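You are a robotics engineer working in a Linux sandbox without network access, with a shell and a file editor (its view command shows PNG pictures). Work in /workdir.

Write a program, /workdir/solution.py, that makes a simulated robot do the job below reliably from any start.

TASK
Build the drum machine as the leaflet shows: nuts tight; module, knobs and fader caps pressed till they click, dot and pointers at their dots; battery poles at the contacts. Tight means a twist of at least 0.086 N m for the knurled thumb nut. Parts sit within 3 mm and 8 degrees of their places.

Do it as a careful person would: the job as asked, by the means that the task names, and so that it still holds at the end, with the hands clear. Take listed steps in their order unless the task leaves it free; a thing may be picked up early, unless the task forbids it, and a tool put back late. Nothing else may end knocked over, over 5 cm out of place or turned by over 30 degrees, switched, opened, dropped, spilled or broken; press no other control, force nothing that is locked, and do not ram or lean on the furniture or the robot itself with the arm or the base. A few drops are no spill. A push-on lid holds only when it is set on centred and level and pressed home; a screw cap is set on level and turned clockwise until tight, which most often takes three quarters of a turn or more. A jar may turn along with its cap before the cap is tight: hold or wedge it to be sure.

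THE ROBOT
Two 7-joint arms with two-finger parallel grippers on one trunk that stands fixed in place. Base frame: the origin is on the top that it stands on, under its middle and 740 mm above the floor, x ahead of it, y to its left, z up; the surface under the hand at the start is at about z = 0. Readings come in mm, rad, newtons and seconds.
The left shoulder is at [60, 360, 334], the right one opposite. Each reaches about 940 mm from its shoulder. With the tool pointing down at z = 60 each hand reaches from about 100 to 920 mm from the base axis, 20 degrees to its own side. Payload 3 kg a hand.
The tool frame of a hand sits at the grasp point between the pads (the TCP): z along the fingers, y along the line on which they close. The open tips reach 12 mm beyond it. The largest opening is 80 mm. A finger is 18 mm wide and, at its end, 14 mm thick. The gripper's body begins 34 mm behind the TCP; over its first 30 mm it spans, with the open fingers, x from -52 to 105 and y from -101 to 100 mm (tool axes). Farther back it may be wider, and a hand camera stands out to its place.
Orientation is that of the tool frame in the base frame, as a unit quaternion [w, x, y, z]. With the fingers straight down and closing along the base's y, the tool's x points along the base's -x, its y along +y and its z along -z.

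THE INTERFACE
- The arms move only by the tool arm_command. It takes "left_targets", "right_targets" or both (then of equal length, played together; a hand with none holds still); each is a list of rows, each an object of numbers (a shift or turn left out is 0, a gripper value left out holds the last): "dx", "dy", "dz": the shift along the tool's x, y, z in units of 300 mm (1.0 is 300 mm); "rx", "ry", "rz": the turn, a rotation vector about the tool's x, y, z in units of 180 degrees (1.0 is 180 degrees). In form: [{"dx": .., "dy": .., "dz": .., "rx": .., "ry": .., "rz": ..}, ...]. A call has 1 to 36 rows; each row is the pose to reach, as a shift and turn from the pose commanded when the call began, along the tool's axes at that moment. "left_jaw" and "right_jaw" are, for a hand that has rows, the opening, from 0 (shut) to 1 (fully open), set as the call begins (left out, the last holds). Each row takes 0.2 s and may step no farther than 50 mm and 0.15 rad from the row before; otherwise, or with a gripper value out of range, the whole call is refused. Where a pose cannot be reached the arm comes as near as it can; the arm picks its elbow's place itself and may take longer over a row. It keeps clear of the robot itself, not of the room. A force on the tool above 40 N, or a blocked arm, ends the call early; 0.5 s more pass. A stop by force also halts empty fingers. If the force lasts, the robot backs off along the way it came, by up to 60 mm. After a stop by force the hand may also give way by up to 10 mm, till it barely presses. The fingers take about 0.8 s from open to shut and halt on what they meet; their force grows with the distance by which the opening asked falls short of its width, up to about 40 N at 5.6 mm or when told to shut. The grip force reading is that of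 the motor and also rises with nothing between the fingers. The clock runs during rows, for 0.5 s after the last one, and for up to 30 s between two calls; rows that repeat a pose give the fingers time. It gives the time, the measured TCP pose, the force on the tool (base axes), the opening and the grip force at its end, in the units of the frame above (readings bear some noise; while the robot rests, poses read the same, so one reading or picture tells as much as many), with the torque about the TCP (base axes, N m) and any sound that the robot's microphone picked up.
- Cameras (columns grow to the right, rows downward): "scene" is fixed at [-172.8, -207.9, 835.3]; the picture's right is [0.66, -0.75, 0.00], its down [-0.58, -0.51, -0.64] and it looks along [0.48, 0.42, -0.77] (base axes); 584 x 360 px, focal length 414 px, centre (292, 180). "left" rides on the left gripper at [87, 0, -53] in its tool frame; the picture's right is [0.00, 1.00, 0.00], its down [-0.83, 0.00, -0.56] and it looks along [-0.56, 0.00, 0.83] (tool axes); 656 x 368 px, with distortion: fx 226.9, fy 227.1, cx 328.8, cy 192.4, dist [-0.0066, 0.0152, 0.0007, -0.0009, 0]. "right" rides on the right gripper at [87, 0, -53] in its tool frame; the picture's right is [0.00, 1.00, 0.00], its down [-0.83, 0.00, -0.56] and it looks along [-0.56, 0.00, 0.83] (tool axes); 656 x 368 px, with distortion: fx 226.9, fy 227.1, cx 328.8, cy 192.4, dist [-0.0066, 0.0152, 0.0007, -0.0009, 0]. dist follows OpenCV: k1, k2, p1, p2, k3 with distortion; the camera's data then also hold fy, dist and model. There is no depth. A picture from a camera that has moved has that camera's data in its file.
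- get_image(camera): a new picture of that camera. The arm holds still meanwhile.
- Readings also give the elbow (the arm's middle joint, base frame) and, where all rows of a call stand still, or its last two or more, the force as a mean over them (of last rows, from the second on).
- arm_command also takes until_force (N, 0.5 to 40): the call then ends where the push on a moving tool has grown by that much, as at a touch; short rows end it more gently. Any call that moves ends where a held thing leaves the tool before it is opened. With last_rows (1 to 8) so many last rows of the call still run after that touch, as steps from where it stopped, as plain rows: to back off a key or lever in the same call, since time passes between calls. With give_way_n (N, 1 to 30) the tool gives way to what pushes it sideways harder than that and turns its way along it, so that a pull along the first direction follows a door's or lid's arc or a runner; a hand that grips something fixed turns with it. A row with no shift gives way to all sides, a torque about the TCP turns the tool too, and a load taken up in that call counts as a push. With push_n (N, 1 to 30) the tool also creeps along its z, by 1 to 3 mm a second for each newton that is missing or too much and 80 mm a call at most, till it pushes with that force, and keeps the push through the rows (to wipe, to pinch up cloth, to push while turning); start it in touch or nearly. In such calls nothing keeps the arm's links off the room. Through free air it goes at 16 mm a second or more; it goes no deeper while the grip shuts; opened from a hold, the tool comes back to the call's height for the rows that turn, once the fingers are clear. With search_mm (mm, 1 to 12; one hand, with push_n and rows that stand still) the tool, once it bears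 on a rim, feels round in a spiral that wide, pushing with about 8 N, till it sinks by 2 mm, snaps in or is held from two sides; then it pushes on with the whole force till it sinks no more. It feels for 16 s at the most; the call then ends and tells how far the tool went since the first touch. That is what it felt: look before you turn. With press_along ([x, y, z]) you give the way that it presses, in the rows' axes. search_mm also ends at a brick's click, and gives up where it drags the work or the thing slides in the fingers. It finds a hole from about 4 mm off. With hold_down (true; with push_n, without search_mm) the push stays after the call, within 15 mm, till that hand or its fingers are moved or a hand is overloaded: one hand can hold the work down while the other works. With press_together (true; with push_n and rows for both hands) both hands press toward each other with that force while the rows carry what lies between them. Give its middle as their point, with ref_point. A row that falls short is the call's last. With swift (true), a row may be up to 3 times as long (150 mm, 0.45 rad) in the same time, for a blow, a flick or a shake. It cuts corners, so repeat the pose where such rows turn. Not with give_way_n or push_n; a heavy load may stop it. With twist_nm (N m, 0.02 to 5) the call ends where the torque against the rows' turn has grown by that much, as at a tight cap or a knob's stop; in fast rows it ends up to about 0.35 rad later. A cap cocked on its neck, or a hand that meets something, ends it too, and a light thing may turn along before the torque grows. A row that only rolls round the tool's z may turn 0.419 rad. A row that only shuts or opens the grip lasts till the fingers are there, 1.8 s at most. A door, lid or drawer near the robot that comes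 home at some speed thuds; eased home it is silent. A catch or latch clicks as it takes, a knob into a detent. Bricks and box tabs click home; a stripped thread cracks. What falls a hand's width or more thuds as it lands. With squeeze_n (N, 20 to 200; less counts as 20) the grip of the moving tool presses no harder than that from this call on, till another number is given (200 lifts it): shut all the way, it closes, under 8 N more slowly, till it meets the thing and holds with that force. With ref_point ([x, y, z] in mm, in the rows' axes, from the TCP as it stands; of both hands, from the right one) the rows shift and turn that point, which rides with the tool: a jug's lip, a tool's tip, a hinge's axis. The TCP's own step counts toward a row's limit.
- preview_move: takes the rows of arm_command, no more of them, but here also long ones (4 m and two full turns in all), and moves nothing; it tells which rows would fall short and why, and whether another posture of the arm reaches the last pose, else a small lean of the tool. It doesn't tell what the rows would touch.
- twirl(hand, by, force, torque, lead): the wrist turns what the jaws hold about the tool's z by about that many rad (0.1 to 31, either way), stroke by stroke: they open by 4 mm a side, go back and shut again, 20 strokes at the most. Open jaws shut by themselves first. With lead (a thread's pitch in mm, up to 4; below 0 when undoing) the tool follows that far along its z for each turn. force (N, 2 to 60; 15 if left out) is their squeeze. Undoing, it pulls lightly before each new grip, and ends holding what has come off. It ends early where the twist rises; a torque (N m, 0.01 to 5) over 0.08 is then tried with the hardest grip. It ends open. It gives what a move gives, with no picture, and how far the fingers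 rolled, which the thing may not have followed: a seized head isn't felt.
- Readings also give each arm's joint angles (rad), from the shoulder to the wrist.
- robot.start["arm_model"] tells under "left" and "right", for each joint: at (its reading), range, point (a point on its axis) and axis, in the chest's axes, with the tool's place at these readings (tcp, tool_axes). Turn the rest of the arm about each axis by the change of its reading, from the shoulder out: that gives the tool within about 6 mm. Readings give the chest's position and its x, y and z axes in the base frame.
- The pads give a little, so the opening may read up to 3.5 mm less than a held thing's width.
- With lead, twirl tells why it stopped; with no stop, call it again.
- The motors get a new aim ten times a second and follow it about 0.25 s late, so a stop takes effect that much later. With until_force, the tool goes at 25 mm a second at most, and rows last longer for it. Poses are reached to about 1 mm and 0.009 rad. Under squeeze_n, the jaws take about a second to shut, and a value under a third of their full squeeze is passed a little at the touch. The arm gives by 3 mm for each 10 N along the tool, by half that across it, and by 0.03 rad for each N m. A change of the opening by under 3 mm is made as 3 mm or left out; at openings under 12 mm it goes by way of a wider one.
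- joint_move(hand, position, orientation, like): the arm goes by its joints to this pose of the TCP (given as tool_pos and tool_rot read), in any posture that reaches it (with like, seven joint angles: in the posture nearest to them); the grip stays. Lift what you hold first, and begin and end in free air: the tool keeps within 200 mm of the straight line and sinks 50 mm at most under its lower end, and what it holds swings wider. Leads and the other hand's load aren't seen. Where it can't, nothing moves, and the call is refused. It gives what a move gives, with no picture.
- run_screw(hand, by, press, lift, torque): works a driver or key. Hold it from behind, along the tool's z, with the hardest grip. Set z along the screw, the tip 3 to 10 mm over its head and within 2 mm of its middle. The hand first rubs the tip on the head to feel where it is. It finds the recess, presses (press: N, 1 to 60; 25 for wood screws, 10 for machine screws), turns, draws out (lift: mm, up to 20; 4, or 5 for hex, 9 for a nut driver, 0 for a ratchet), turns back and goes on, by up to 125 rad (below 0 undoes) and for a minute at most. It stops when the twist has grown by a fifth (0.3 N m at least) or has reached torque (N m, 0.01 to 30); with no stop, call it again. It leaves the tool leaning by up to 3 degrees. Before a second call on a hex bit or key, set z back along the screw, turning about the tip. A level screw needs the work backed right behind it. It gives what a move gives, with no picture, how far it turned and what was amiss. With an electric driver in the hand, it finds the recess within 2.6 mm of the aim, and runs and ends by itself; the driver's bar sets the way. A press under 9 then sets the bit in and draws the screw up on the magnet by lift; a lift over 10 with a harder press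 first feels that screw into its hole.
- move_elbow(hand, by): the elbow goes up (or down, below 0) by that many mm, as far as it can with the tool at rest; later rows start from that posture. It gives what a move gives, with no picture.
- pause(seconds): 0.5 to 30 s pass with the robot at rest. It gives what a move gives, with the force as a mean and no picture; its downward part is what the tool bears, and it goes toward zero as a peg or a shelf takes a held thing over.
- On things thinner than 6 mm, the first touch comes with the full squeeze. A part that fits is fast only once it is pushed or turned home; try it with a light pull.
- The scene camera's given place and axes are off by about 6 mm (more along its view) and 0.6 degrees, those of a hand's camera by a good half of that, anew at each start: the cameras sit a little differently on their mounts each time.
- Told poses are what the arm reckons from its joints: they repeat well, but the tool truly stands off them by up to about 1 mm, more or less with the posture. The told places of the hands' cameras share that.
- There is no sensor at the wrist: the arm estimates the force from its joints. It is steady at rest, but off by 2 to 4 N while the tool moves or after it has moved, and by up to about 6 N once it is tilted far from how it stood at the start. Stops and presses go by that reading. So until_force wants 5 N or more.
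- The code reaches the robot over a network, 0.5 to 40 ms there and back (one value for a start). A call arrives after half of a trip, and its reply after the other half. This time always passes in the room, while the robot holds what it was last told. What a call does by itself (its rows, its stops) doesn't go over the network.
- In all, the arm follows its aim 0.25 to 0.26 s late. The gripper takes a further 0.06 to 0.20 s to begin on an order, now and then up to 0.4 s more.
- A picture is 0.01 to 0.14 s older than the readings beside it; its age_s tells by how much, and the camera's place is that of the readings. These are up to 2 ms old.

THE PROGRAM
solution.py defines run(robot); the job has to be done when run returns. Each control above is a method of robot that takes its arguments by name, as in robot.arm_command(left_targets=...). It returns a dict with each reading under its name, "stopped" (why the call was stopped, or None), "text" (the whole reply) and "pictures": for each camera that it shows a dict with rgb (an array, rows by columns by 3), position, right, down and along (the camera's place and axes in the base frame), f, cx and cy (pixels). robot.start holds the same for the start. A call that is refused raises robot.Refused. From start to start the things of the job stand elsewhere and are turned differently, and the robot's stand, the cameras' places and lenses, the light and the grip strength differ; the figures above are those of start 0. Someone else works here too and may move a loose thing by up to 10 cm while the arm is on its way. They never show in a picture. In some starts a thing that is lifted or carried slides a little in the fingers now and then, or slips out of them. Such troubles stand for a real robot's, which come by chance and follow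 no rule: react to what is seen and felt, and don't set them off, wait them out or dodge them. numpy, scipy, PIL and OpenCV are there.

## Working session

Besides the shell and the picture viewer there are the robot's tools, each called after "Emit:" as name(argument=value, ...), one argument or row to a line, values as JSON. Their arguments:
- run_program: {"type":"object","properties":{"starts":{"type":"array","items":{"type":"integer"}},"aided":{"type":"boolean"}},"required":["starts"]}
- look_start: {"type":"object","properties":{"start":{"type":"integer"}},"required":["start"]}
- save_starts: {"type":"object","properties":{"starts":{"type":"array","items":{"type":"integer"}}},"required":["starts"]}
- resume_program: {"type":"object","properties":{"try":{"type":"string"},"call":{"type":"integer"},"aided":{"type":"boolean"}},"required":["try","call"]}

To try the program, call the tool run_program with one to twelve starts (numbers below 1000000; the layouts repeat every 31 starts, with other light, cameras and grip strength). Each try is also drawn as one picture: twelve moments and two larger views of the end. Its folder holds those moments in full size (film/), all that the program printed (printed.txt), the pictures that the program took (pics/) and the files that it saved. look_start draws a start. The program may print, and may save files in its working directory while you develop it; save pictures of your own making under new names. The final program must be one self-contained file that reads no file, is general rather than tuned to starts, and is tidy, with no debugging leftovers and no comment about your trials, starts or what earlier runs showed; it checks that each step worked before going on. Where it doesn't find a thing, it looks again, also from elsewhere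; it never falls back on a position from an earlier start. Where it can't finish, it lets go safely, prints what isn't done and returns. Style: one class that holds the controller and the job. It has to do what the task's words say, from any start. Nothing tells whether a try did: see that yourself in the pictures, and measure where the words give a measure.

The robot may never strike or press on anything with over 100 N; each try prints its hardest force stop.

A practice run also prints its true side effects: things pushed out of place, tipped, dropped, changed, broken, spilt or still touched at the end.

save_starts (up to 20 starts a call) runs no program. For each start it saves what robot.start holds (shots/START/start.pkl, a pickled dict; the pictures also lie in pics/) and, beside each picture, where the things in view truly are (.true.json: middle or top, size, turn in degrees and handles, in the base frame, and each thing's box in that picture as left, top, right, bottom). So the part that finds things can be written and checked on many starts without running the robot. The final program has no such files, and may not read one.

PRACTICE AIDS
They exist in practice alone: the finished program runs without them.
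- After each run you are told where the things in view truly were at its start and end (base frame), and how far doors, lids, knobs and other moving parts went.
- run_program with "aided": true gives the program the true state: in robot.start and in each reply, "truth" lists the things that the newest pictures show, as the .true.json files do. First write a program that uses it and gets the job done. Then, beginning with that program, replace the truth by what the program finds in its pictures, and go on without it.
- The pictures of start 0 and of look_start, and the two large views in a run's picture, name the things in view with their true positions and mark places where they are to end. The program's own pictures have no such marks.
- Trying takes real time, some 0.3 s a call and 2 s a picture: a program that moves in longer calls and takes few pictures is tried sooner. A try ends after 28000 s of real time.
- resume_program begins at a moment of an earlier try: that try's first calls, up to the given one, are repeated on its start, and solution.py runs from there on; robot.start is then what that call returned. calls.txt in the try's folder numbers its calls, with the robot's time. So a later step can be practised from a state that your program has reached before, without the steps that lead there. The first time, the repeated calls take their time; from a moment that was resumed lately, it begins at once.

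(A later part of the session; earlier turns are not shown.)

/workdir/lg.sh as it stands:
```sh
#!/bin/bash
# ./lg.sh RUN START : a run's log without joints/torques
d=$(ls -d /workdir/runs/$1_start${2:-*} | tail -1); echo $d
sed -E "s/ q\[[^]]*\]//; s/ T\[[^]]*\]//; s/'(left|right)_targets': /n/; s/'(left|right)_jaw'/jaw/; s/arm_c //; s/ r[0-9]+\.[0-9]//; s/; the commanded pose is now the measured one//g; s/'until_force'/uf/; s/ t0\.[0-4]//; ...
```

```bash
cd /workdir && ./lg.sh 046 171 | awk '/^STEP 16/{f=1} /^STEP 17/{f=0} f' | cut -c1-200 | head -120
```

```text
STEP 16 knob teal t1375 real 1545 call 762
 HOVER left [410.29 -381.6 -0. ] y-0.0 grip [0.8 2.97 16.86] y-105.0 t20.0 w 30 cost 4.6
 #763 joint r {} -> [284.1 -736.3 713.9] y-54.3 t6.0 F[-1.2, -1.9, -0.1] w25.8 g0.0 t1379 
 #764 joint l {} -> [417.5 -353.6 91.9] y-105.0 t19.9 F[-5.8, 0.6, 2.6] w24.0 g0.0 t1382 
 #765 l {n1} -> [417.6 -353.4 91.7] y-104.9 t19.9 F[-6.2, 1.0, 2.6] w24.0 g0.2 t1383 
 #766 pic 133 left hover knob
 fit 2 3 [409.01 -381.01 0. ] y48.0 d [-0.28 -0.41 0. 0. 0. -3.95] 45 0.96
 fit 1 3 [408.86 -380.81 0. ] y48.5 d [-0.15 0.2 0. 0. 0. 0.47] 23 1.0
 HOVER left [408.86 -380.81 0. ] y48.6 grip [3.08 2.71 19.68] y-138.6 t20.0 w 30 cost 4.3
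 #767 joint l {} -> [408.9 -351. 94.9] y-89.9 t20.0 F[-4.4, -1.2, 1.6] w24.0 g0.1 t1386 
 #768 l {n1} -> [408.7 -350.9 94.5] y-90.1 t20.0 F[-4.2, -1.2, 1.8] w24.0 g0.0 t1386 
 #769 pic 134 left hover knob
 fit 2 3 [408.68 -381.08 0. ] y46.4 d [-0.18 -0.27 0. 0. 0. -2.21] 44 0.94
 fit 1 3 [408.7 -380.9 0. ] y48.0 d [0.03 0.18 0. 0. 0. 1.6 ] 23 1.0
 #770 l {uf: 12, n4, jaw: 30.1} -> [409.2 -376.4 19.3] y-90.1 t19.9 F[-3.9, -1.9, 2.5] w30.1 g0.0 t1391 
 #771 l {'squeeze_n': 200, n1, jaw: 0.0} -> [409.3 -376.4 19.3] y-90.1 t19.9 F[-4.0, -2.1, 2.6] w17.9 g40.5 t1392 
 #772 pic 135 left grasp knob
 fit 2 3 [408.94 -379.78 0.99] y31.7 d [0.25 0.37 0.33 0. 0. -4.7 ] 23 0.62
 fit 1 3 [408.98 -379.81 0.96] y32.6 d [0.04 -0.03 -0.03 0. 0. 0.87] 12 0.52
 HELD [2.32 2.52 18.34] y-127.3 t19.9
 #773 l {n2} -> [408.6 -351. 93.9] y-90.1 t19.9 F[-4.6, -1.2, 1.4] w17.9 g41.1 t1393 
RELAY left knob
TROUBLE attempt there is no room to set the knob down @ ['_fetch', '_set_down', '_set_down']
STEP 16 knob teal t1393 real 1563 call 773
 #774 joint r {} -> [304.8 -775.2 685.4] y-54.2 t7.0 F[-1.0, -0.6, 0.0] w25.8 g0.1 t1395 
 #775 joint l {} -> [418.6 -281.6 95.4] y-131.0 F[-3.4, -1.1, 0.9] w17.9 g41.5 t1396 
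 #776 joint l {} -> [402.2 -78.5 93.3] y150.2 t20.2 F[-3.6, -0.8, 1.2] w17.9 g40.8 t1399 
 #777 l {n1} -> [402.3 -78.7 93.7] y150.3 t20.2 F[-3.0, -1.0, 1.5] w17.9 g40.6 t1400 
 #778 pic 136 left seat knob
 fit 2 3 [398.8 -77.74 75.29] y-89.6 d [-0.59 -1.04 0.41 -0.02 0.01 -3.23] 26 0.72
 fit 1 3 [398.76 -77.81 75.09] y-85.3 d [-0.04 -0.07 -0.21 0.02 -0.01 4.24] 16 0.7
 HOLD knob [-0.63 -1.11 -0.29 -0.02 0.01 -2.76]
 fit 2 3 [313.31 -26.1 0. ] y-82.2 d [-0.81 -0.03 0. 0. 0. 0.09] 134 0.66
 fit 1 6 [313.55 -25.95 0.25] y-82.4 d [0.24 0.16 0.25 0.03 -0. -0.12] 104 0.95
 #779 l {uf: 12, n3} -> [391.6 -71.1 74.9] y153.0 t19.7 F[-1.5, -1.5, 0.7] w17.9 g41.0 t1402 
 ALIGNED [0. -0.04 -0.04 0.16 0.1 0.1 ]
 #780 l {uf: 9, n8} -> [391.8 -71.7 61.3] y153.0 t19.7 F[-3.7, -2.8, 1.3] w17.9 g40.8 t1404 STOP stopped in row 8 (left hand): TOUCH 
 INSERTED knob foot-rest 1.1 off [0.2 -0.56 2.44 -0.16 -0.1 -0.1 ]
 #781 pic 137 left point knob
 fit 2 3 [388.53 -70.72 42.36] y-80.2 d [-0.06 -0.12 0.2 0.02 -0.02 -9.71] 24 0.67
 fit 1 3 [388.55 -70.67 42.3 ] y-79.0 d [0.03 0.05 -0.06 -0. 0. 1.2 ] 18 0.78
 HOLD knob [0.19 0.38 -0.36 -0.01 0.01 4.57]
 #782 l {n3} -> [391.8 -72. 61.6] y148.3 t19.7 F[-3.6, -0.1, 2.3] w17.9 g40.9 t1405 
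 #783 pic 138 left point knob
 fit 2 3 [388.95 -70.22 42.92] y-95.9 d [0.03 0.05 -0.18 0. -0. -1.3 ] 19 0.53
 fit 1 3 [388.95 -70.22 42.92] y-94.8 d [-0. -0.01 -0.01 -0. 0. 1.08] 6 0.26
 HOLD knob [0. 0. 0. 0. 0. 0.]
 POINTED [54.32 68.49 42.37] y-0.2
 #784 l {'push_n': 24, n10} -> [391.6 -72.2 59.2] y148.3 t19.3 F[0.1, 0.4, 24.7] w17.9 g40.7 t1408 heard: snap
 #785 l {n1, jaw: 23.9} -> [391.7 -72.1 59.2] y148.3 t19.4 F[-3.1, 0.5, 0.8] w23.8 g0.0 t1410 
 #786 l {n3} -> [398. -75.7 85.9] y148.3 t19.4 F[-4.3, -0.3, -0.3] w23.8 g0.1 t1411 
 #787 pic 139 left verify knob
 fit 2 3 [313.55 -25.98 0. ] y-82.1 d [-0.01 -0.03 0. 0. 0. 0.24] 108 0.62
 fit 1 6 [313.82 -25.76 0.3 ] y-82.3 d [0.28 0.22 0.3 0.03 -0. -0.17] 88 0.99
 fit 2 3 [388.41 -70.23 40.41] y-75.2 d [-0.04 -0.07 0.13 0. 0. -0.92] 36 0.77
 fit 1 3 [388.43 -70.2 40.32] y-74.0 d [0.02 0.03 -0.09 -0. -0. 1.22] 23 1.0
 ONSEAT knob [-0.02 -0.04 0.05 -0. -0. 8.05]
 TRUTH drum machine case [314.0, -26.0, 26.0] -82.0 0 [0.0, 52.0]
TROUBLE attempt the knob does not sit right @ ['_verify', '_verify', '_misgive']
 #788 l {n3} -> [406.5 -80.8 115.3] y148.3 t19.4 F[-2.2, -1.3, 0.4] w23.8 g0.0 t1412 
STEP 16 knob teal t1412 real 1592 call 788
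REGRIP
 #789 joint l {} -> [480.9 272.8 447.5] y-106.1 F[-3.1, -3.4, -0.9] w23.8 g0.0 t1415 
 #790 joint l {} -> [315. 786.3 675. ] y54.6 t6.6 F[-2.8, 0.2, 0.8] w23.8 g0.1 t1418 
 #791 joint r {} -> [578.8 -428.1 463.4] y47.0 F[-0.8, -1.3, 1.3] w25.8 g0.1 t1420 
 #792 joint r {} -> [388.6 -70.2 92. ] y147.7 F[-0.6, -2.1, 0.0] w25.8 g0.1 t1422 
 #793 r {n1} -> [389. -70.1 92.4] y147.7 F[-0.7, -2.1, 0.2] w25.8 g0.0 t1423 
 #794 pic 140 right regrip knob
 fit 2 3 [315.07 -25.78 0. ] y-82.5 d [1.25 -0.03 0. 0. 0. -0.17] 140 0.7
 fit 1 6 [315.17 -25.83 0.12] y-82.5 d [0.1 -0.04 0.12 0.03 -0.01 -0.05] 94 0.95
 fit 2 3 [389.61 -70.55 40.31] y-74.5 d [-0.02 -0.03 0.19 0. 0. -0.02] 39 0.83
 fit 1 3 [389.7 -70.41 40.04] y-73.4 d [0.09 0.14 -0.27 -0. -0. 1.13] 23 1.0
 ONSEAT knob [0.07 0.11 -0.08 -0. -0. 9.03]
 #795 r {uf: 12, n4, jaw: 24.3} -> [389.5 -70.4 57.5] y156.3 F[-0.5, -1.5, -0.8] w25.8 g0.1 t1425 
 #796 r {'squeeze_n': 200, n1, jaw: 0.0} -> [389. -71. 57.5] y156.3 F[-1.5, -3.7, -0.4] w18.1 g41.1 t1426 
 #797 pic 141 right grasp knob
 fit 2 3 [389.99 -70.74 40.54] y-70.6 d [0.43 -0.02 0.5 0. 0. -1.12] 23 0.66
 fit 1 3 [389.92 -70.58 40.37] y-70.5 d [-0.07 0.16 -0.16 -0. -0. 0.05] 14 0.64
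 HELD [0.13 -1. 17.13] y-130.5
 #798 r {n1, jaw: 24.1} -> [389.4 -69.9 57.3] y156.3 F[-0.5, -1.4, -1.1] w24.2 g0.1 t1428 
 #799 r {n3} -> [389.4 -70.5 96.8] y156.3 F[-0.4, -1.4, -1.0] w24.2 g0.0 t1429 
 #800 pic 142 right verify knob
 fit 2 3 [314.89 -25.95 0. ] y-82.4 d [-0.28 -0.12 0. 0. 0. 0.07] 189 0.77
 fit 1 6 [315.12 -25.98 0.3 ] y-82.5 d [0.23 -0.03 0.3 0. -0.01 -0.07] 142 0.99
 fit 2 3 [389.67 -70.42 40.45] y-74.5 d [0.1 0.23 0.13 0. 0. -3.96] 36 0.77
 fit 1 3 [389.71 -70.34 40.22] y-73.8 d [0.04 0.09 -0.22 -0. -0. 0.66] 23 1.0
 ONSEAT knob [0.14 0.31 -0.09 -0. -0. 9.12]
 TRUTH drum machine case [314.0, -25.0, 26.0] -82.0 0 [0.0, 52.0]
TROUBLE attempt the knob does not sit right @ ['_verify', '_verify', '_misgive']
STEP 16 knob teal t1429 real 1609 call 800
REGRIP
 #801 joint r {} -> [463. -292.6 330.9] y93.9 F[0.0, -1.2, 0.6] w24.2 g0.1 t1432 
 #802 joint r {} -> [306.6 -776.4 684.2] y-54.7 t6.9 F[-1.2, -0.6, 0.9] w24.2 g0.1 t1435 
 #803 joint l {} -> [455.8 302.5 459. ] y-119.7 F[-0.7, -0.5, 1.3] w23.8 g0.1 t1438 
 #804 joint l {} -> [389.5 -70.1 91.7] y132.4 F[-3.3, -0.6, 2.3] w23.8 g0.1 t1441 
 #805 l {n1} -> [389.6 -70.1 92. ] y132.4 F[-3.2, -0.5, 2.0] w23.8 g0.0 t1441 
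 #806 pic 143 left regrip knob
 fit 2 3 [313.65 -25.95 0. ] y-82.2 d [-1.47 0.03 0. 0. 0. 0.32] 163 0.69
 fit 1 6 [313.84 -26.23 0.33] y-82.3 d [0.19 -0.28 0.33 0.09 0.03 -0.07] 118 0.98
 fit 2 3 [388.71 -70.47 40. ] y-71.8 d [0.2 0.18 0.28 -0. 0.01 -5.58] 36 0.77
 fit 1 3 [388.81 -70.38 39.93] y-72.0 d [0.09 0.08 -0.07 -0. 0. -0.14] 23 1.0
 ONSEAT knob [0.29 0.27 -0.29 0.01 -0.02 10.2 ]
 #807 l {uf: 12, n4, jaw: 24.3} -> [388.9 -70. 57.1] y142.7 F[-1.8, 0.2, 3.6] w23.8 g0.2 t1444 
 #808 l {'squeeze_n': 200, n1, jaw: 0.0} -> [388.8 -70.3 57.2] y143.0 F[-2.3, 0.2, 3.1] w17.9 g40.6 t1445 
 #809 pic 144 left grasp knob
 fit 2 3 [389.3 -70.51 40.51] y-73.7 d [-0.26 -0.08 -0.19 0. -0. 2.32] 26 0.74
 fit 1 3 [389.21 -70.44 40.37] y-73.0 d [-0.09 0.07 -0.14 0. -0. 0.72] 22 1.0
 HELD [-0.27 -0.36 16.83] y-142.1
 #810 l {n1, jaw: 23.9} -> [388.8 -70.2 57.1] y143.0 F[-2.5, 0.1, 1.2] w23.8 g0.1 t1446 
 #811 l {n3} -> [389. -70. 96.7] y143.0 F[-3.3, -0.5, 0.4] w23.8 g0.0 t1447 
 #812 pic 145 left verify knob
 fit 2 3 [313.85 -25.84 0. ] y-82.1 d [0.01 0.39 0. 0. 0. 0.17] 146 0.69
 fit 1 6 [314.05 -25.83 0.4 ] y-82.3 d [0.19 0.01 0.4 0.08 0.04 -0.2 ] 106 0.98
 fit 2 3 [388.91 -70. 40.19] y-75.0 d [0.21 0.28 0.4 -0. 0.01 -4.72] 34 0.72
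 fit 1 3 [388.93 -69.97 40.02] y-73.7 d [0.02 0.03 -0.17 0. -0. 1.31] 23 1.0
 ONSEAT knob [0.23 0.31 -0.27 0.01 -0.01 9.48]
 TRUTH drum machine case [314.0, -25.0, 26.0] -82.0 0 [0.0, 52.0]
```

```bash
cd /workdir && cat src/35_travel.py
```

```text
    # ------------------------------------------------------------------ postures and routes

    def _reach(self, hand, poses, opening=FULL_OPENING, load=None, ignore=(), other_joints=None, near=None, slack=0.0):
        """The best posture in which a hand can go straight through some poses, or None.

        It is given for the last pose, with a cost for strain, tight room and the way from near.
        """
        if any(goal.hand == hand and (np.abs(self._between(goal.pose, poses[-1])) < [25] * 3 + [10] * 3).all()
               for goal in self.barred):
            return None
        joints = self._solve(hand, poses[0])
        joints = joints[(np.abs(joints[:, 2]) < 1.8) & (joints[:, 1] > -0.9)]
        if not len(joints):
            return None
        joints = joints[np.argsort(self._strain(hand, joints))]
        joints = np.vstack([joints[:2], joints[2::4]])[:60]
        cost = FLIP * (np.abs(joints[:, 4]) > 1.5)
        for index, pose in enumerate(poses):
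            if index:
                options = self._solve(hand, pose)
                if not len(options):
                    return None
                apart = np.abs(joints[:, None] - options).sum(2)
                joints, apart = options[apart.argmin(1)], apart.min(1)
                cost = np.where(apart < 1.3, cost + 6 * np.maximum(apart - 0.6, 0), np.inf)
            robot, room, heights = self._gaps(hand, joints, opening, load, ignore, other_joints)
            room = np.minimum(room, heights[:, :len(ARM_SPHERES)].min(1) - 2)
            cost += (self._strain(hand, joints) + 4 * np.maximum(1 - robot / (SWING_GAP + 20), 0) ** 2
                     + 3 * np.maximum(1 - room / 15, 0) ** 2 + 0.3 * np.maximum(ROBOT_GAP + 14 - robot, 0)) / len(poses)
            cost[(robot < self.berth - 2 * slack) | (room < ROOM_GAP - slack)] = np.inf
            if not np.isfinite(cost).any():
                return None
        if near is not None:
            cost += 0.08 * np.abs(joints - near).sum(1)
        best = cost.argmin()
        return SimpleNamespace(cost=cost[best], joints=joints[best], gap=robot[best], pose=poses[-1], hand=hand)

    @staticmethod
    def _cheapest(options):
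        return min((option for option in options if option), key=lambda option: option.cost, default=None)

    def _carried(self, hand):
        """The hand's opening, and points in its frame that outline what it holds."""
        held = self.held[hand]
        return self.state[hand + "_width"], held and self._outline(held.thing.kind, held.pose)

    def _outline(self, kind, pose):
        rings = [self._ring(length, width or length, x, y, z)
                 for length, width, foot, top, x, y, _ in SOLIDS[kind] for z in ((foot,) if kind == "plate" else (foot, top))]
        return self._apply(pose, np.vstack([self._along(ring, 25.0)[:, :3] for ring in rings] + rings))

    def _leg(self, hand, start, end):
        """The least gaps, to the robot and to the room, on the straight way between two postures."""
        ends = self._chain(hand, [start, end]).tool[:, :3, 3]
        count = int(max(np.abs(end - start).max() / 0.07, np.linalg.norm(ends[1] - ends[0]) / 14, 1)) + 2
        joints = np.linspace(start, end, count)
        gaps = self._gaps(hand, joints, *self._carried(hand))
        robot, room, heights = map(np.min, gaps)
        tools = self._chain(hand, joints).tool
        astray = np.linalg.norm(tools[:, :3, 3] - np.linspace(*ends, count), axis=1).max()
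        tame = astray < 150 and tools[:, 2, 3].min() > ends[:, 2].min() - 30 and tools[:, 2, 2].max() < -0.6
        tame &= robot > SWING_GAP or abs(end[4] - start[4]) < 0.9
        return SimpleNamespace(robot=robot, room=min(room, heights - 5), tame=tame, tools=tools, joints=joints, gaps=gaps[0])

    def _stopovers(self, hand, start, end, count):
        """Postures with the tool down, scattered along the way between two others."""
        random = np.random.default_rng(count)
        ends = self._chain(hand, [start, end]).tool[:, :2, 3]
        found = []
        for share in np.clip(random.uniform(-0.25, 1.25, count), 0, 1):
            scatter = random.uniform(0, count / 200)
            joints = start + share * (end - start)
            tool = self._chain(hand, joints).tool[0]
            place = tool[:2, 3] + random.uniform() * ([1 - share, share] @ ends - tool[:2, 3])
            x, y, yaw = [*place, self._yaw(tool)] + scatter * random.normal(0, [130, 130, 40])
            height = max(tool[2, 3], 2 * CARRY_HEIGHT * random.uniform(0.6, 1.0)) + 300 * random.uniform() ** 2
            found += self._nearest(hand, self._down(x, y, min(height, 600), yaw), joints + scatter * random.normal(0, 0.4, 7))
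        return found

    def _nearest(self, hand, pose, joints):
        """The posture for a pose that is most like another, in a list that is empty if there is none."""
        options = self._solve(hand, pose)
        return list(options[np.argsort(np.abs(options - joints).sum(1) + 0.3 * self._strain(hand, options))[:1]])

    def _exits(self, hand, joints):
        """Postures a little way off from one, and those by which a wrist that is turned over turns back."""
        tool = self._chain(hand, joints).tool[0]
        found = [near for x, y, z in product((-70, 0, 70), (-70, 0, 70), (0, 45))
                 for near in self._nearest(hand, self._shifted(tool, x, y, z), joints)]
        if abs(joints[4]) > 1.2:
            toward = np.arctan2(*(tool[:2, 3] - self.arms[hand].shoulder[:2])[::-1])
            middle = self.arms[hand].limits[6].mean()
            found += [(toward + turn, 0.1, 0.0, 2.5, np.sign(joints[4]) * 2.75 * share, 0.54 - 1.08 * share,
                       last + (middle - last) * (1 - share) / 2)
                      for turn in (-1.0, -0.5, 0.0, 0.5, 1.0) for share in (0.0, 0.5, 1.0) for last in (joints[6], middle)]
        return found

    def _roomy(self, hand, postures):
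        """Those of some postures that have room about them."""
        postures = np.reshape(postures, (-1, 7))
        robot, room, _ = self._gaps(hand, postures, *self._carried(hand))
        return postures[(robot > self.berth + 15) & (room > WAY_GAP)]

    def _route(self, hand, goal):
        """The quickest chain of postures to a goal whose legs are all clear, as those legs."""
        start = self._joints(hand)
        ends = [self._leg(hand, joints, joints) for joints in (start, goal)]
        nodes = np.array([start, goal])
        legs = {}
        for count, longest in ((0, np.inf), (50, np.inf), (200, 1.5), (300, 1.2)):
            if count:
                exits = self._exits(hand, start) + self._exits(hand, goal) if len(nodes) == 2 else []
                nodes = np.vstack([nodes, self._roomy(hand, exits + self._stopovers(hand, start, goal, count))])
            places = self._chain(hand, nodes).tool[:, :3, 3]
            spans = np.abs(nodes[:, None] - nodes).max(2)
            costs = 1.0 + spans + 0.002 * np.linalg.norm(places[:, None] - places, axis=2)
            costs[(spans > longest) | (np.abs(nodes[:, None, 4] - nodes[:, 4]) > (1.6 if count else 3.5))] = np.inf
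            for _ in range(1 + count):
                before = shortest_path(costs, indices=0, return_predecessors=True)[1]
                if before[1] < 0:
                    break
                chain = [1]
                while chain[0]:
                    chain.insert(0, before[chain[0]])
                pairs = list(zip(chain, chain[1:]))
                for pair in pairs:
                    leg = legs[pair] = legs.get(pair) or self._leg(hand, *nodes[list(pair)])
                    tight = [ends[node] for node in pair if node < 2]
                    if (not leg.tame or leg.room < min([WAY_GAP] + [end.room - 1.5 for end in tight])
                            or leg.robot < min([self.berth + 12] + [end.robot - 3 for end in tight])):
                        costs[pair] = np.inf
                if all(np.isfinite(costs[pair]) for pair in pairs):
                    return [legs[pair] for pair in pairs]
        raise self.Trouble(f"the {hand} hand has no clear way")

    def _travel(self, goal):
        """Takes a hand to a goal as _reach gives it. The plate may swing down in the fingers, so it goes higher."""
        hand = goal.hand
        stops = []
        if self.held[hand] and self.held[hand].thing.kind == "plate":
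            stops = [near for joints in (self._joints(hand), goal.joints)
                     for near in self._nearest(hand, self._shifted(self._chain(hand, joints).tool[0], z=45), joints)
                     if np.abs(near - joints).max() < 0.5 and len(self._roomy(hand, near))]
        with self._trying(hand, goal.pose):
            for stop in [*stops, goal.joints]:
                route = self._route(hand, stop)
                self.parked.discard(hand)
                if stop is goal.joints:
                    route[-1].tools[-1] = goal.pose
                for leg in route:
                    self._cover(hand, leg)

    @contextmanager
    def _trying(self, hand, pose):
        """Bars a hand from a pose if what it tries there does not work out."""
        try:
            yield
        except self.Trouble:
            self.barred += [] if self.lost else [SimpleNamespace(hand=hand, pose=pose)]
            raise

    def _cover(self, hand, leg):
        """Goes along a leg: by the joints, as far at a time as the robot takes on, and close to the robot by rows."""
        def first(flags, since):
            return since + np.argmax(np.r_[flags[since:], True])

        clear, reached, last = leg.gaps > SWING_GAP, 0, len(leg.gaps) - 1
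        while reached < last:
            ahead, shortest = first(~clear, reached) - 1, min(last, 3)
            while ahead - reached >= shortest and not self._swing(hand, leg.tools[ahead], leg.joints[ahead]):
                ahead = (reached + ahead) // 2
            if ahead - reached < shortest:
                ahead = min(first(clear, reached + 5), last)
                self._follow(hand, leg.tools[reached + 1:ahead + 1])
            reached = ahead

    def _follow(self, hand, poses):
        """Goes by rows along a dense trail of poses."""
        rows = [self.aim[hand]]
        for pose, after in zip(poses, poses[1:]):
            step = self._between(rows[-1], after)
            if np.linalg.norm(step[:3]) > 40 or np.linalg.norm(step[3:]) > 8:
                rows.append(pose)
        rows += list(poses[-1:])
        rows = [self._twisted(start, self._between(start, end) * share) for start, end in zip(rows, rows[1:])
                for share in ((0.5, 1.0) if np.linalg.norm(self._between(start, end)[3:]) > 8 else (1.0,))]
        for first in range(0, len(rows), 18):
            self._play(hand, rows[first:first + 18])
            self._expect_at(hand, rows[first:first + 18][-1])

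    def _expect_at(self, hand, pose):
        miss = self._between(self._tool(hand), pose)
        if self.state["stopped"] or np.linalg.norm(miss[:3]) > 6 or np.linalg.norm(miss[3:]) > 4:
            raise self.Trouble(f"the {hand} hand did not arrive: {self.state['stopped'] or 'it fell short'}")

    def _back_off(self, hand):
        """Takes a hand that is close to the robot a little way off, if it finds more room there."""
        joints = self._joints(hand)
        here = self._leg(hand, joints, joints)
        legs = [self._leg(hand, joints, near) for near in self._exits(hand, joints)
                if here.robot < SWING_GAP and np.abs(near - joints).max() < 0.7]
        legs = [leg for leg in legs if leg.room > min(WAY_GAP, here.room - 1.5)
                and leg.robot > here.robot - 3 and leg.gaps[-1] > here.robot + 10]
        if legs:
            self._follow(hand, max(legs, key=lambda leg: leg.gaps[-1]).tools[1:])

    def _rest_posture(self, hand, point):
        """A posture up and out of the way, with the shoulder's slim side turned to a point."""
        arm = self.arms[hand]
        toward = np.arctan2(*(point[:2] - arm.shoulder[:2])[::-1])
        turn = arm.side * np.clip(arm.side * toward, -1.7, 0.3)
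        outward = arm.side * 0.95 - turn
        return np.array([turn, -0.12, outward, 1.1, 0.0, 2.04 + 0.12 * np.cos(outward), 0.0])

    def _park(self, hand, point):
        if hand in self.parked and np.linalg.norm(point[:2] - self.arms[hand].shoulder[:2]) > 480:
            return
        joints = self._rest_posture(hand, point)
        if np.abs(joints - self._joints(hand)).max() > 0.15:
            if hand in self.parked:
                self._back_off(self._other(hand))
            self._travel(SimpleNamespace(hand=hand, joints=joints, pose=self._chain(hand, joints).tool[0]))
        self.parked.add(hand)

    def _look(self, hand, x, y, height=SURVEY_HEIGHT):
        """A picture from about straight above a point, or None if the camera cannot get there."""
        poses = [self._down(0, 0, 0, yaw, pitch) for yaw in range(0, 360, 30) for pitch in (30, 10)]
        poses = [self._shifted(pose, *([x, y, height] - pose[:3, :3] @ CAMERA)) for pose in poses]
        for pitched in (poses[::2], poses[1::2]):
            goal = self._cheapest(self._reach(hand, [pose], *self._carried(hand), near=self._joints(hand))
                                  for pose in pitched)
            if goal:
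                self._travel(goal)
                return self._snap(hand)
        return None
```

```bash
cd /workdir && ./lg.sh 046 155 | awk '/^STEP 6/{f=1} /^STEP 7/{f=0} f' | cut -c1-190 | head -100
```

```text
STEP 6 pad blue t304 real 383 call 191
 HOVER right [477.31 -61.24 -0. ] y30.0 grip [0. 0. 23.] y180.0 t0.0 w 42 cost 1.1
 #192 joint r {} -> [477.5 -61.5 97.8] y-150.1 F[0.1, 0.1, -0.7] w32.6 g0.0 t309 
 #193 r {n1} -> [477.5 -61.4 97.7] y-150.2 F[0.0, 0.3, -0.7] w32.6 g0.1 t309 
 #194 pic 48 right hover pad
 fit 1 3 [477.31 -60.16 0. ] y23.5 d [0. 0.08 0. 0. 0. -1.51] 61 0.95
 HOVER left [477.31 -60.16 0. ] y23.5 grip [0. 1.87 17.6 ] y-90.0 t12.0 w 42 cost 2.8
 #195 joint r {} -> [499.9 -348.5 484.6] y93.9 F[0.0, -0.6, 0.1] w32.6 g0.0 t315 
 #196 joint r {} -> [303.7 -773.7 686.8] y-54.5 t6.8 F[0.0, -0.1, -0.1] w32.6 g0.0 t318 
 #197 joint l {} -> [557. 235.6 358.4] y-26.3 F[1.3, 1.3, 2.2] w55.7 g0.0 t320 
 #198 joint l {} -> [470.4 -43.7 92.6] y-66.3 t11.8 F[1.3, -0.5, 1.2] w55.7 g0.1 t322 
 #199 l {n1} -> [470.5 -43.7 92.9] y-66.2 t11.9 F[1.4, -0.3, 1.0] w55.7 g0.1 t323 
 #200 pic 49 left hover pad
 fit 1 3 [477.62 -62.27 0. ] y23.9 d [0.3 -0.11 0. 0. 0. 1.45] 64 1.0
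 #201 l {uf: 12, n4, jaw: 42.0} -> [477.2 -60.4 17.7] y-66.2 t11.9 F[1.5, 0.2, 2.6] w41.7 g0.1 t327 
 #202 l {'squeeze_n': 200, n1, jaw: 0.0} -> [477.2 -60.5 17.5] y-66.2 t11.9 F[1.6, -0.2, 2.6] w31.2 g37.6 t328 
 #203 pic 50 left grasp pad
 fit 1 2 [478.34 -60.49 1.47] y23.9 d [0.5 0.21 -0.01 0. 0. 0. ] 24 0.73
 HELD [-1.05 0.45 16.03] y-90.1 t11.9
 #204 l {n2} -> [470.4 -46.3 92.3] y-66.2 t11.9 F[2.3, -0.3, 0.7] w31.2 g38.1 t329 
RELAY left pad
 #205 joint l {} -> [493.4 -26. 91.4] y-66.9 t12.0 F[1.6, 0.0, 2.0] w31.2 g38.1 t330 
 #206 l {n1} -> [493.1 -26.1 91.3] y-66.9 t11.9 F[1.6, -0.2, 2.1] w31.2 g38.1 t331 
 #207 pic 51 left setdown
 #208 l {uf: 12, n2} -> [497.2 -36.1 36.5] y-66.9 t12.0 F[0.4, -1.1, 0.4] w31.2 g37.8 t334 
 #209 l {uf: 8, n10} -> [498.6 -39.9 17.4] y-66.9 t12.0 F[0.5, -0.9, 2.3] w31.2 g38.1 t336 STOP stopped in row 10 (left hand): TOUCH 
 #210 l {n1, jaw: 39.2} -> [498.6 -39.8 17.2] y-66.9 t11.9 F[0.6, -1.3, 1.8] w39.2 g0.1 t337 
 #211 l {n5} -> [491.8 -24.5 97.5] y-66.9 t12.0 F[0.9, -1.4, 2.1] w39.2 g0.1 t338 
 HOVER right [499.74 -39.91 0. ] y23.3 grip [0. 0. 23.] y-0.0 t0.0 w 42 cost 0.4
 #212 joint l {} -> [441.6 253.9 334.7] y-25.9 F[0.7, -0.4, 1.3] w39.2 g0.1 t341 
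 #213 joint l {} -> [307.1 777.3 683.3] y54.3 t7.0 F[-0.1, -0.5, 2.7] w39.2 g0.1 t344 
 #214 joint r {} -> [518.9 -246.6 306.8] y2.1 F[0.6, -2.4, -0.9] w32.6 g0.1 t347 
 #215 joint r {} -> [500. -39.6 98.3] y23.0 F[-1.0, -1.6, 1.7] w32.6 g0.0 t349 
 #216 r {n1} -> [499.9 -40.3 97.6] y23.3 F[-0.5, -0.6, 0.9] w32.6 g0.0 t349 
 #217 pic 52 right hover pad
 fit 1 3 [499.22 -39.93 0. ] y23.9 d [0.48 -0.02 0. 0. 0. 1.61] 64 1.0
 #218 r {uf: 12, n4, jaw: 42.0} -> [499.6 -40. 22.9] y23.8 F[-0.3, -1.1, 3.1] w41.6 g0.1 t353 
 #219 r {'squeeze_n': 200, n1, jaw: 0.0} -> [499.8 -39.9 23.6] y23.8 F[-0.1, -1.0, 3.6] w27.6 g38.6 t354 STOP stopped in row 1 (right hand): the force on the tool passed its limit at 40 N| s
 #220 pic 53 right grasp pad
 fit 1 2 [498.51 -39.96 1.15] y23.9 d [-0.15 -0.07 0.28 0. 0. 0. ] 25 0.83
 HELD [1.2 -0.47 22.45] y-0.1
 #221 r {n2} -> [499.3 -40.4 97.6] y23.8 F[0.4, -2.1, -0.9] w27.5 g38.2 t355
 #222 joint l {} -> [292.7 757.9 699.9] y54.2 t6.9 F[1.1, -0.7, -0.4] w39.2 g0.1 t357
 #223 joint r {} -> [282.5 265.6 98.5] y85.1 F[0.4, -1.8, -1.2] w27.5 g37.9 t359
 #224 r {n1} -> [256.6 281.7 97.8] y89.5 F[-0.2, -2.1, 0.5] w27.5 g38.2 t360
 #225 r {n1} -> [256.2 282.3 97.7] y89.5 F[0.1, -2.3, 0.2] w27.5 g37.9 t362
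 #226 pic 54 right seat pad
 fit 1 2 [255.73 281.19 77.92] y89.6 d [0. -0. 0.68 0. 0. 0. ] 15 0.5
 HOLD pad [0. -0. 2.68 0. -0. 0. ]
 fit 2 3 [319.73 281.28 0. ] y-90.2 d [-0. 0.15 0. 0. 0. -0.01] 190 0.9
 fit 1 6 [319.71 281.25 -0. ] y-90.2 d [-0.02 -0.03 -0. -0.05 -0.04 -0.01] 166 0.9
 #227 r {uf: 12, n3} -> [256.1 283. 59.7] y89.5 F[-0.5, -3.1, 1.3] w27.5 g38.2 t364
 #228 r {uf: 9, n4} -> [256.1 283.1 55.3] y89.4 F[-0.6, -4.2, 6.2] w27.5 g38.3 t365
 INSERTED pad foot-rest 2.1 off [-0.05 0.37 7.57 0.19 -0.04 -0.31]
TROUBLE attempt the pad does not go into its seat @ ['_insert', '_insert']
 #229 r {n4} -> [256.3 282.5 94.2] y89.5 F[-1.1, -0.5, -1.8] w27.5 g38.3 t367
 #230 r {n4} -> [324.5 213.3 140.6] y89.5 F[-0.6, 0.3, -0.7] w27.5 g37.7 t368
STEP 6 pad blue t368 real 442 call 230
 #231 joint r {} -> [275.4 266.2 107.1] y89.5 F[1.0, -0.9, -0.8] w27.5 g38.2 t369
 #232 r {n1} -> [256.6 282.7 94.8] y89.5 F[0.6, -2.5, 0.0] w27.5 g38.1 t370
 #233 r {n1} -> [256.4 282.5 94.8] y89.5 F[0.7, -2.1, 0.0] w27.5 g37.2 t370
 #234 pic 55 right seat pad
 fit 1 2 [255.84 281.25 76.81] y89.6 d [0. -0. 0.28 0. 0. 0. ] 15 0.54
 HOLD pad [0. -0. 1.78 0. -0. -0. ]
 fit 2 3 [319.48 281.35 0. ] y-90.2 d [-0.23 0.1 0. 0. 0. -0.02] 182 0.87
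 fit 1 6 [319.55 281.34 -0.12] y-90.2 d [0.07 -0.01 -0.12 -0.04 -0.03 0.02] 158 0.86
 #235 r {uf: 12, n3} -> [256.3 283.2 57.9] y89.5 F[0.1, -0.3, 0.1] w27.5 g38.2 t373
 #236 r {uf: 9, n4} -> [256.5 283.4 55.7] y89.5 F[0.1, -1.6, 0.7] w27.5 g38.1 t374 STOP stopped in row 4 (right hand): TOUCH | stopped in row 4 (right hand): the force on the tool changed by
 INSERTED pad foot-rest 4.4 off [0.5 0.6 9.86 -0.15 0.28 -0.16]
TROUBLE attempt the pad does not go into its seat @ ['_insert', '_insert']
 #237 r {n4} -> [256.7 283.8 96.2] y89.5 F[-0.7, -1.8, -0.8] w27.5 g38.5 t376
 #238 r {n4} -> [325.9 214.6 143.1] y89.5 F[0.4, -1.0, 0.5] w27.5 g38.0 t377
STEP 6 pad blue t377 real 453 call 238
RELAY right pad
 #239 joint r {} -> [500.2 2.3 92.6] y90.0 F[-1.0, -0.7, 1.8] w27.5 g38.2 t381
 #240 r {n1} -> [501. 1.1 93.5] y90.0 F[-0.6, -0.6, 1.0] w27.5 g37.9 t383
 #241 pic 56 right setdown
 #242 r {uf: 12, n2} -> [500.4 0.8 37.9] y90.0 F[0.1, -2.2, 1.3] w27.5 g37.5 t386
 #243 r {uf: 8, n10} -> [501. 1.1 23.5] y90.0 F[0.4, -2.5, 2.4] w27.5 g38.3 t388 STOP stopped in row 9 (right hand): TOUCH | stopped in row 9 (right hand): the force on the tool changed by a
 #244 r {n1, jaw: 35.5} -> [500.3 0.6 23.8] y90.0 F[0.9, -2.0, 1.7] w35.5 g0.0 t389
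 #245 r {n4} -> [499.7 1.7 97. ] y90.0 F[-0.6, -2.1, -0.6] w35.5 g0.2 t390
TROUBLE attempt the pad has to be taken anew @ ['_deliver', '_deliver']
STEP 6 pad blue t390 real 468 call 245
 HOVER right [500.53 -0.11 0. ] y90.1 grip [0. 0. 23.] y-0.0 t0.0 w 42 cost 0.0
 #246 joint r {} -> [500.8 -0.5 98. ] y90.0 F[-1.0, -1.7, -0.6] w35.5 g0.0 t391
 #247 r {n1} -> [500.8 -0.4 97.9] y90.0 F[-1.0, -1.7, -0.7] w35.5 g0.1 t392
 #248 pic 57 right hover pad
 fit 1 3 [499.96 1.69 0. ] y89.7 d [0.44 -0.2 0. 0. 0. 0.56] 61 0.95
 #249 r {uf: 12, n4, jaw: 42.0} -> [499.7 1.7 23.1] y90.0 F[0.4, -2.2, 1.4] w41.5 g0.0 t396
 #250 r {'squeeze_n': 200, n1, jaw: 0.0} -> [499.8 1.7 23.1] y89.6 F[0.2, -2.1, 1.3] w27.6 g38.5 t398
 #251 pic 58 right grasp pad
 fit 1 2 [500.41 1.29 0.67] y89.7 d [0.01 -0.14 0.24 0. 0. 0. ] 20 0.69
 HELD [0.4 0.61 22.43] y-0.1
 #252 r {n2} -> [499.3 1. 97.9] y89.5 F[1.2, -1.8, -0.7] w27.5 g38.5 t399
 #253 joint r {} -> [283.8 263.9 97.4] y-105.3 F[1.4, -2.8, 0.0] w27.5 g38.1 t402
 #254 r {n3} -> [256.6 280.4 97.1] y-90.5 F[0.6, -2.4, 0.4] w27.5 g38.4 t404
 #255 r {n1} -> [256.5 280.4 97.2] y-90.5 F[0.6, -2.3, 0.5] w27.5 g38.0 t404
 #256 pic 59 right seat pad
 fit 1 2 [255.96 280.74 76.99] y-90.4 d [-0. 0. 0.22 0. 0. 0. ] 16 0.55
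 HOLD pad [-0. 0. 2.22 0. 0. 0. ]
```

```bash
cd /workdir && for r in 041 042 046; do for d in runs/${r}_start*; do s=${d##*start}; ./lg.sh $r $s | grep 'HOLD' | awk -v s=$s '{gsub(/[\[\]]/," "); print $2, $5}' ; done; done | python3 -c "
import sys,collections,numpy as np
d=collections.defaultdict(list)
for l in sys.stdin:
    k,v=l.split(); d[k].append(float(v))
for k,v in d.items():
    v=np.array(v); print(k,len(v),'pct',np.percentile(v,[0,5,25,50,75,95,100]).round(1), 'zero',(v==0).sum())
"; for r in 041 042 046; do for d in runs/${r}_start*; do s=${d##*start}; ./lg.sh $r $s | grep 'INSERTED' | awk '{print $2, $4}' ; done; done | python3 -c "
import sys,collections,numpy as np
d=collections.defaultdict(list)
for l in sys.stdin:
    k,v=l.split(); d[k].append(float(v))
for k,v in d.items():
    v=np.array(v); print(k,len(v),'foot-rest',np.sort(v)[[0,1,2]], np.median(v), np.sort(v)[-6:])
"
```

```text
module 12 pct [-1.1 -0.8 -0.1  0.3  0.4  1.1  1.5] zero 0
battery 16 pct [-3.1 -1.2 -0.2 -0.1  0.   0.5  0.5] zero 1
pad 77 pct [-2.2 -0.3  0.   0.3  1.4  2.2  2.7] zero 7
plate 14 pct [-1.6 -0.9 -0.3 -0.1  0.2  0.4  0.4] zero 0
nut 53 pct [-0.5 -0.5 -0.2  0.   0.3  0.8  1. ] zero 0
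knob 73 pct [-0.8 -0.5 -0.2  0.   0.1  0.5  0.6] zero 4
cap 16 pct [-0.3 -0.2 -0.   0.   0.2  0.5  0.6] zero 4
module 12 foot-rest [-0.8 -0.5 -0.4] 0.4 [0.4 0.4 0.5 0.6 1.  1.2]
battery 16 foot-rest [-1.2 -0.9 -0.8] 0.15000000000000002 [0.3 0.9 1.1 1.1 4.4 4.7]
pad 77 foot-rest [-1.3 -1.1 -1.1] -0.5 [ 2.1  3.4  3.5  4.4 10.2 10.7]
plate 12 foot-rest [-0.1 -0.1  0. ] 0.25 [0.3 0.3 0.6 0.6 0.7 1. ]
nut 46 foot-rest [-0.6 -0.3 -0.3] 0.4 [0.9 1.  1.1 1.2 1.3 1.4]
knob 32 foot-rest [-1.3 -0.5 -0.5] 0.05 [0.4 0.5 0.5 0.5 0.7 1.1]
cap 16 foot-rest [-0.9 -0.4 -0.2] 0.35 [0.4 0.4 0.8 0.8 0.8 0.9]
```

```bash
cd /workdir && ls runs/046_start155* | head -20; grep -h 'limit at 40' runs/04[0-6]_start*/log.txt | cut -c1-420 | head -20; tail -5 runs/046_start155*/calls.txt | cut -c1-200
```

```text
calls.txt
film
film.png
log.txt
meta.pkl
pics
printed.txt
solution.py
world.pkl
  #363 arm_c l {'squeeze_n': 20, 'left_targets': 13, 'left_jaw': 0.0} -> [ 389.9 -114.1   58.7] y141.8 t0.2 F[-1.0, -0.7, -0.2] T[0.06, -0.25, -0.12] w11.8 g17.0 q[-0.22  0.72 -0.73  2.05  0.79  0.67  2.33] t654 r12.2 STOP stopped in row 13 (left hand): the force on the tool passed its limit at 40 N (the readings are from after the stop); the commanded pose is now the measured one stops so far: 1, the hardest at 40 N
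TROUBLE attempt the left hand did not arrive: stopped in row 13 (left hand): the force on the tool passed its limit at 40 N (the readings are from after the stop); the commanded pose is now the measured one @ ['_screw', '_roll', '_expect_at']
  #110 arm_c r {'squeeze_n': 200, 'right_targets': 1, 'right_jaw': 0.0} -> [100.6  87.7  23.2] y-135.6 t0.2 F[0.3, -0.1, -1.8] T[0.1, 0.08, 0.13] w27.5 g43.7 q[ 0.28  0.87  1.02  2.4  -1.36  0.73 -1.54] t193 r0.8 STOP stopped in row 1 (right hand): the force on the tool passed its limit at 40 N (the readings are from after the stop); the commanded pose is now the measured one stops so far: 1, the hardest at 40 N | st
  #293 arm_c l {'squeeze_n': 200, 'left_targets': 1, 'left_jaw': 0.0} -> [ 234.5 -267.3   22.7] y87.9 t30.0 F[-0.9, 1.0, -0.8] T[0.03, -0.17, 0.06] w31.9 g28.2 q[-0.96  0.81 -0.25  2.04  0.43 -0.17  3.21] t480 r0.8 STOP stopped in row 1 (left hand): the force on the tool passed its limit at 40 N (the readings are from after the stop); the commanded pose is now the measured one stops so far: 1, the hardest at 40 N | s
  #219 arm_c r {'squeeze_n': 200, 'right_targets': 1, 'right_jaw': 0.0} -> [499.8 -39.9  23.6] y23.8 t0.2 F[-0.1, -1.0, 3.6] T[0.07, 0.14, 0.0] w27.6 g38.6 q[ 0.62  0.56  0.01  2.2  -0.02  0.38  0.23] t354 r1.0 STOP stopped in row 1 (right hand): the force on the tool passed its limit at 40 N (the readings are from after the stop); the commanded pose is now the measured one stops so far: 1, the hardest at 40 N | stop
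691 1235.4 s arm_command
692 1235.4 s get_image
693 1236.7 s joint_move
694 1239.9 s joint_move
695 1243.2 s joint_move
```

```bash
cd /workdir && ./lg.sh 046 188 | awk '/^STEP 1 /{f=1} /^STEP 2 /{f=0} f' | cut -c1-190 | tail -48
```

```text
 #102 r {n4} -> [348.7 316.5 97.2] y-90.0 F[2.1, -0.4, -0.8] w29.3 g0.1 t184 
 #103 pic 27 right verify battery
 fit 2 3 [319.44 283.28 0. ] y-90.0 d [-0.45 -1.2 0. 0. 0. 0.17] 227 0.76
 fit 1 6 [319.42 283.36 0.22] y-90.1 d [-0.02 0.08 0.22 0.02 0.08 -0.13] 179 0.92
 fit 2 3 [348.62 316.57 17.76] y-89.7 d [0.59 -0. 1.07 0. -0. 0.42] 88 0.8
 ONSEAT battery None
 TRUTH drum machine case [319.0, 284.0, 26.0] -90.0 0 [0.0, 52.0]
 TRUTH square battery [349.0, 316.0, 27.0] -90.0 0 [18.0, 35.0]
TROUBLE attempt the battery does not sit right @ ['_verify', '_verify', '_misgive']
STEP 1 battery orange t184 real 244 call 103
REGRIP
 #104 joint r {} -> [348.9 316.6 97. ] y89.9 F[1.5, 0.6, -1.0] w29.3 g0.1 t189 
 #105 r {n1} -> [348.9 316.6 96.9] y90.0 F[1.4, 0.7, -1.1] w29.3 g0.0 t190 
 #106 pic 28 right regrip battery
 fit 2 3 [319.51 283.43 0. ] y-90.2 d [0.1 0.07 0. 0. 0. -0.06] 219 0.88
 fit 1 6 [319.47 283.29 0.25] y-90.1 d [-0.04 -0.14 0.25 -0.06 0.11 0.08] 177 0.87
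 fit 2 3 [349.45 316.54 18.19] y-90.6 d [-0.13 0. -0.97 -0. -0. -0.44] 89 0.81
 ONSEAT battery [0.87 0. 0.02 -0. -0. -0.44]
 #107 r {uf: 12, n4, jaw: 29.4} -> [349.4 316. 40.4] y89.5 F[2.3, 0.7, 1.0] w29.3 g0.0 t193 
 #108 r {'squeeze_n': 200, n1, jaw: 0.0} -> [348.9 316.1 40.4] y89.6 F[1.5, 1.2, -0.2] w25.3 g25.9 t194 
 #109 pic 29 right grasp battery
 fit 2 2 [349.61 316.27 18.6 ] y-90.6 d [0.31 0.27 -0.42 0. 0. 0. ] 48 0.83
 HELD [0.2 -0.75 21.8 ] y-179.8
 #110 r {n4} -> [349.3 316.4 97. ] y89.5 F[1.7, -1.3, -2.1] w25.3 g26.0 t195 
 #111 joint r {} -> [347.9 316. 96.7] y90.0 F[2.0, -1.0, -1.8] w25.3 g26.5 t196 
 #112 r {n1} -> [347.9 316. 96.6] y90.0 F[2.0, -1.2, -1.9] w25.3 g26.5 t197 
 #113 pic 30 right seat battery
 fit 2 2 [349. 316.14 74.84] y-90.2 d [0.36 0. 0.04 0. 0. 0. ] 54 0.79
 HOLD battery [0.36 0. 0.04 0. -0. -0. ]
 fit 2 3 [319.51 283.42 0. ] y-90.2 d [0.04 0.13 0. 0. 0. -0.08] 173 0.82
 fit 1 6 [319.47 283.25 0.32] y-90.1 d [-0.05 -0.17 0.32 -0.07 0.09 0.07] 150 0.82
 #114 r {uf: 12, n4} -> [348. 316.1 53.8] y90.0 F[3.0, -0.3, -0.7] w25.3 g26.3 t200 
 #115 r {n3} -> [347.2 316.2 53.4] y90.0 F[2.9, 0.4, -2.0] w25.3 g25.2 t201 
 #116 r {n3} -> [347.6 316. 53.9] y90.0 F[0.7, 1.5, -2.9] w25.3 g26.1 t202 
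 #117 r {n3} -> [347.7 316.1 53.6] y90.0 F[2.0, -0.1, -2.8] w25.3 g26.2 t203 
 ALIGNED [-0.2 0.23 0.39 0.07 0.06 0.02]
 #118 r {uf: 9, n7} -> [347.9 316.3 46.4] y90.0 F[2.0, -0.9, 1.7] w25.3 g26.1 t204 STOP stopped in row 5 (right hand): TOUCH 
 #119 r {'push_n': 8, 'search_mm': 3, n3} -> [348.9 310.8 40.3] y89.1 F[3.7, 2.6, 4.3] w25.3 g26.3 t222 the right tool went since the first touch: [1.2, -5.6, 0.0]
 INSERTED battery foot-rest 0.3 off [1.4 -5.53 0.31 -0.23 -0.06 -0.91]
 #120 r {n1, jaw: 29.1} -> [349. 310.8 40.3] y89.1 F[3.0, 2.2, -2.5] w29.3 g0.0 t224 
 #121 r {n4} -> [348.1 309.7 92.4] y89.0 t0.8 F[1.3, 1.5, -1.4] w29.3 g0.1 t225 
 #122 pic 31 right verify battery
 fit 2 3 [320.31 279.25 0. ] y-91.2 d [0.85 -4. 0. 0. 0. -1.06] 201 0.84
 fit 1 6 [320.27 279.09 0.24] y-91.1 d [-0.05 -0.16 0.24 -0.07 0.11 0.08] 160 0.82
 fit 2 3 [349.72 311.84 17.35] y-89.8 d [0.28 -0. -0.79 -0.01 -0. -2.7 ] 81 0.74
 ONSEAT battery [-0.22 0. -0.79 0. 0. 1.3 ]
 TRUTH drum machine case [320.0, 280.0, 26.0] -91.0 0 [0.0, 52.0]
 TRUTH square battery [349.0, 311.0, 27.0] -91.0 0 [18.0, 35.0]
```

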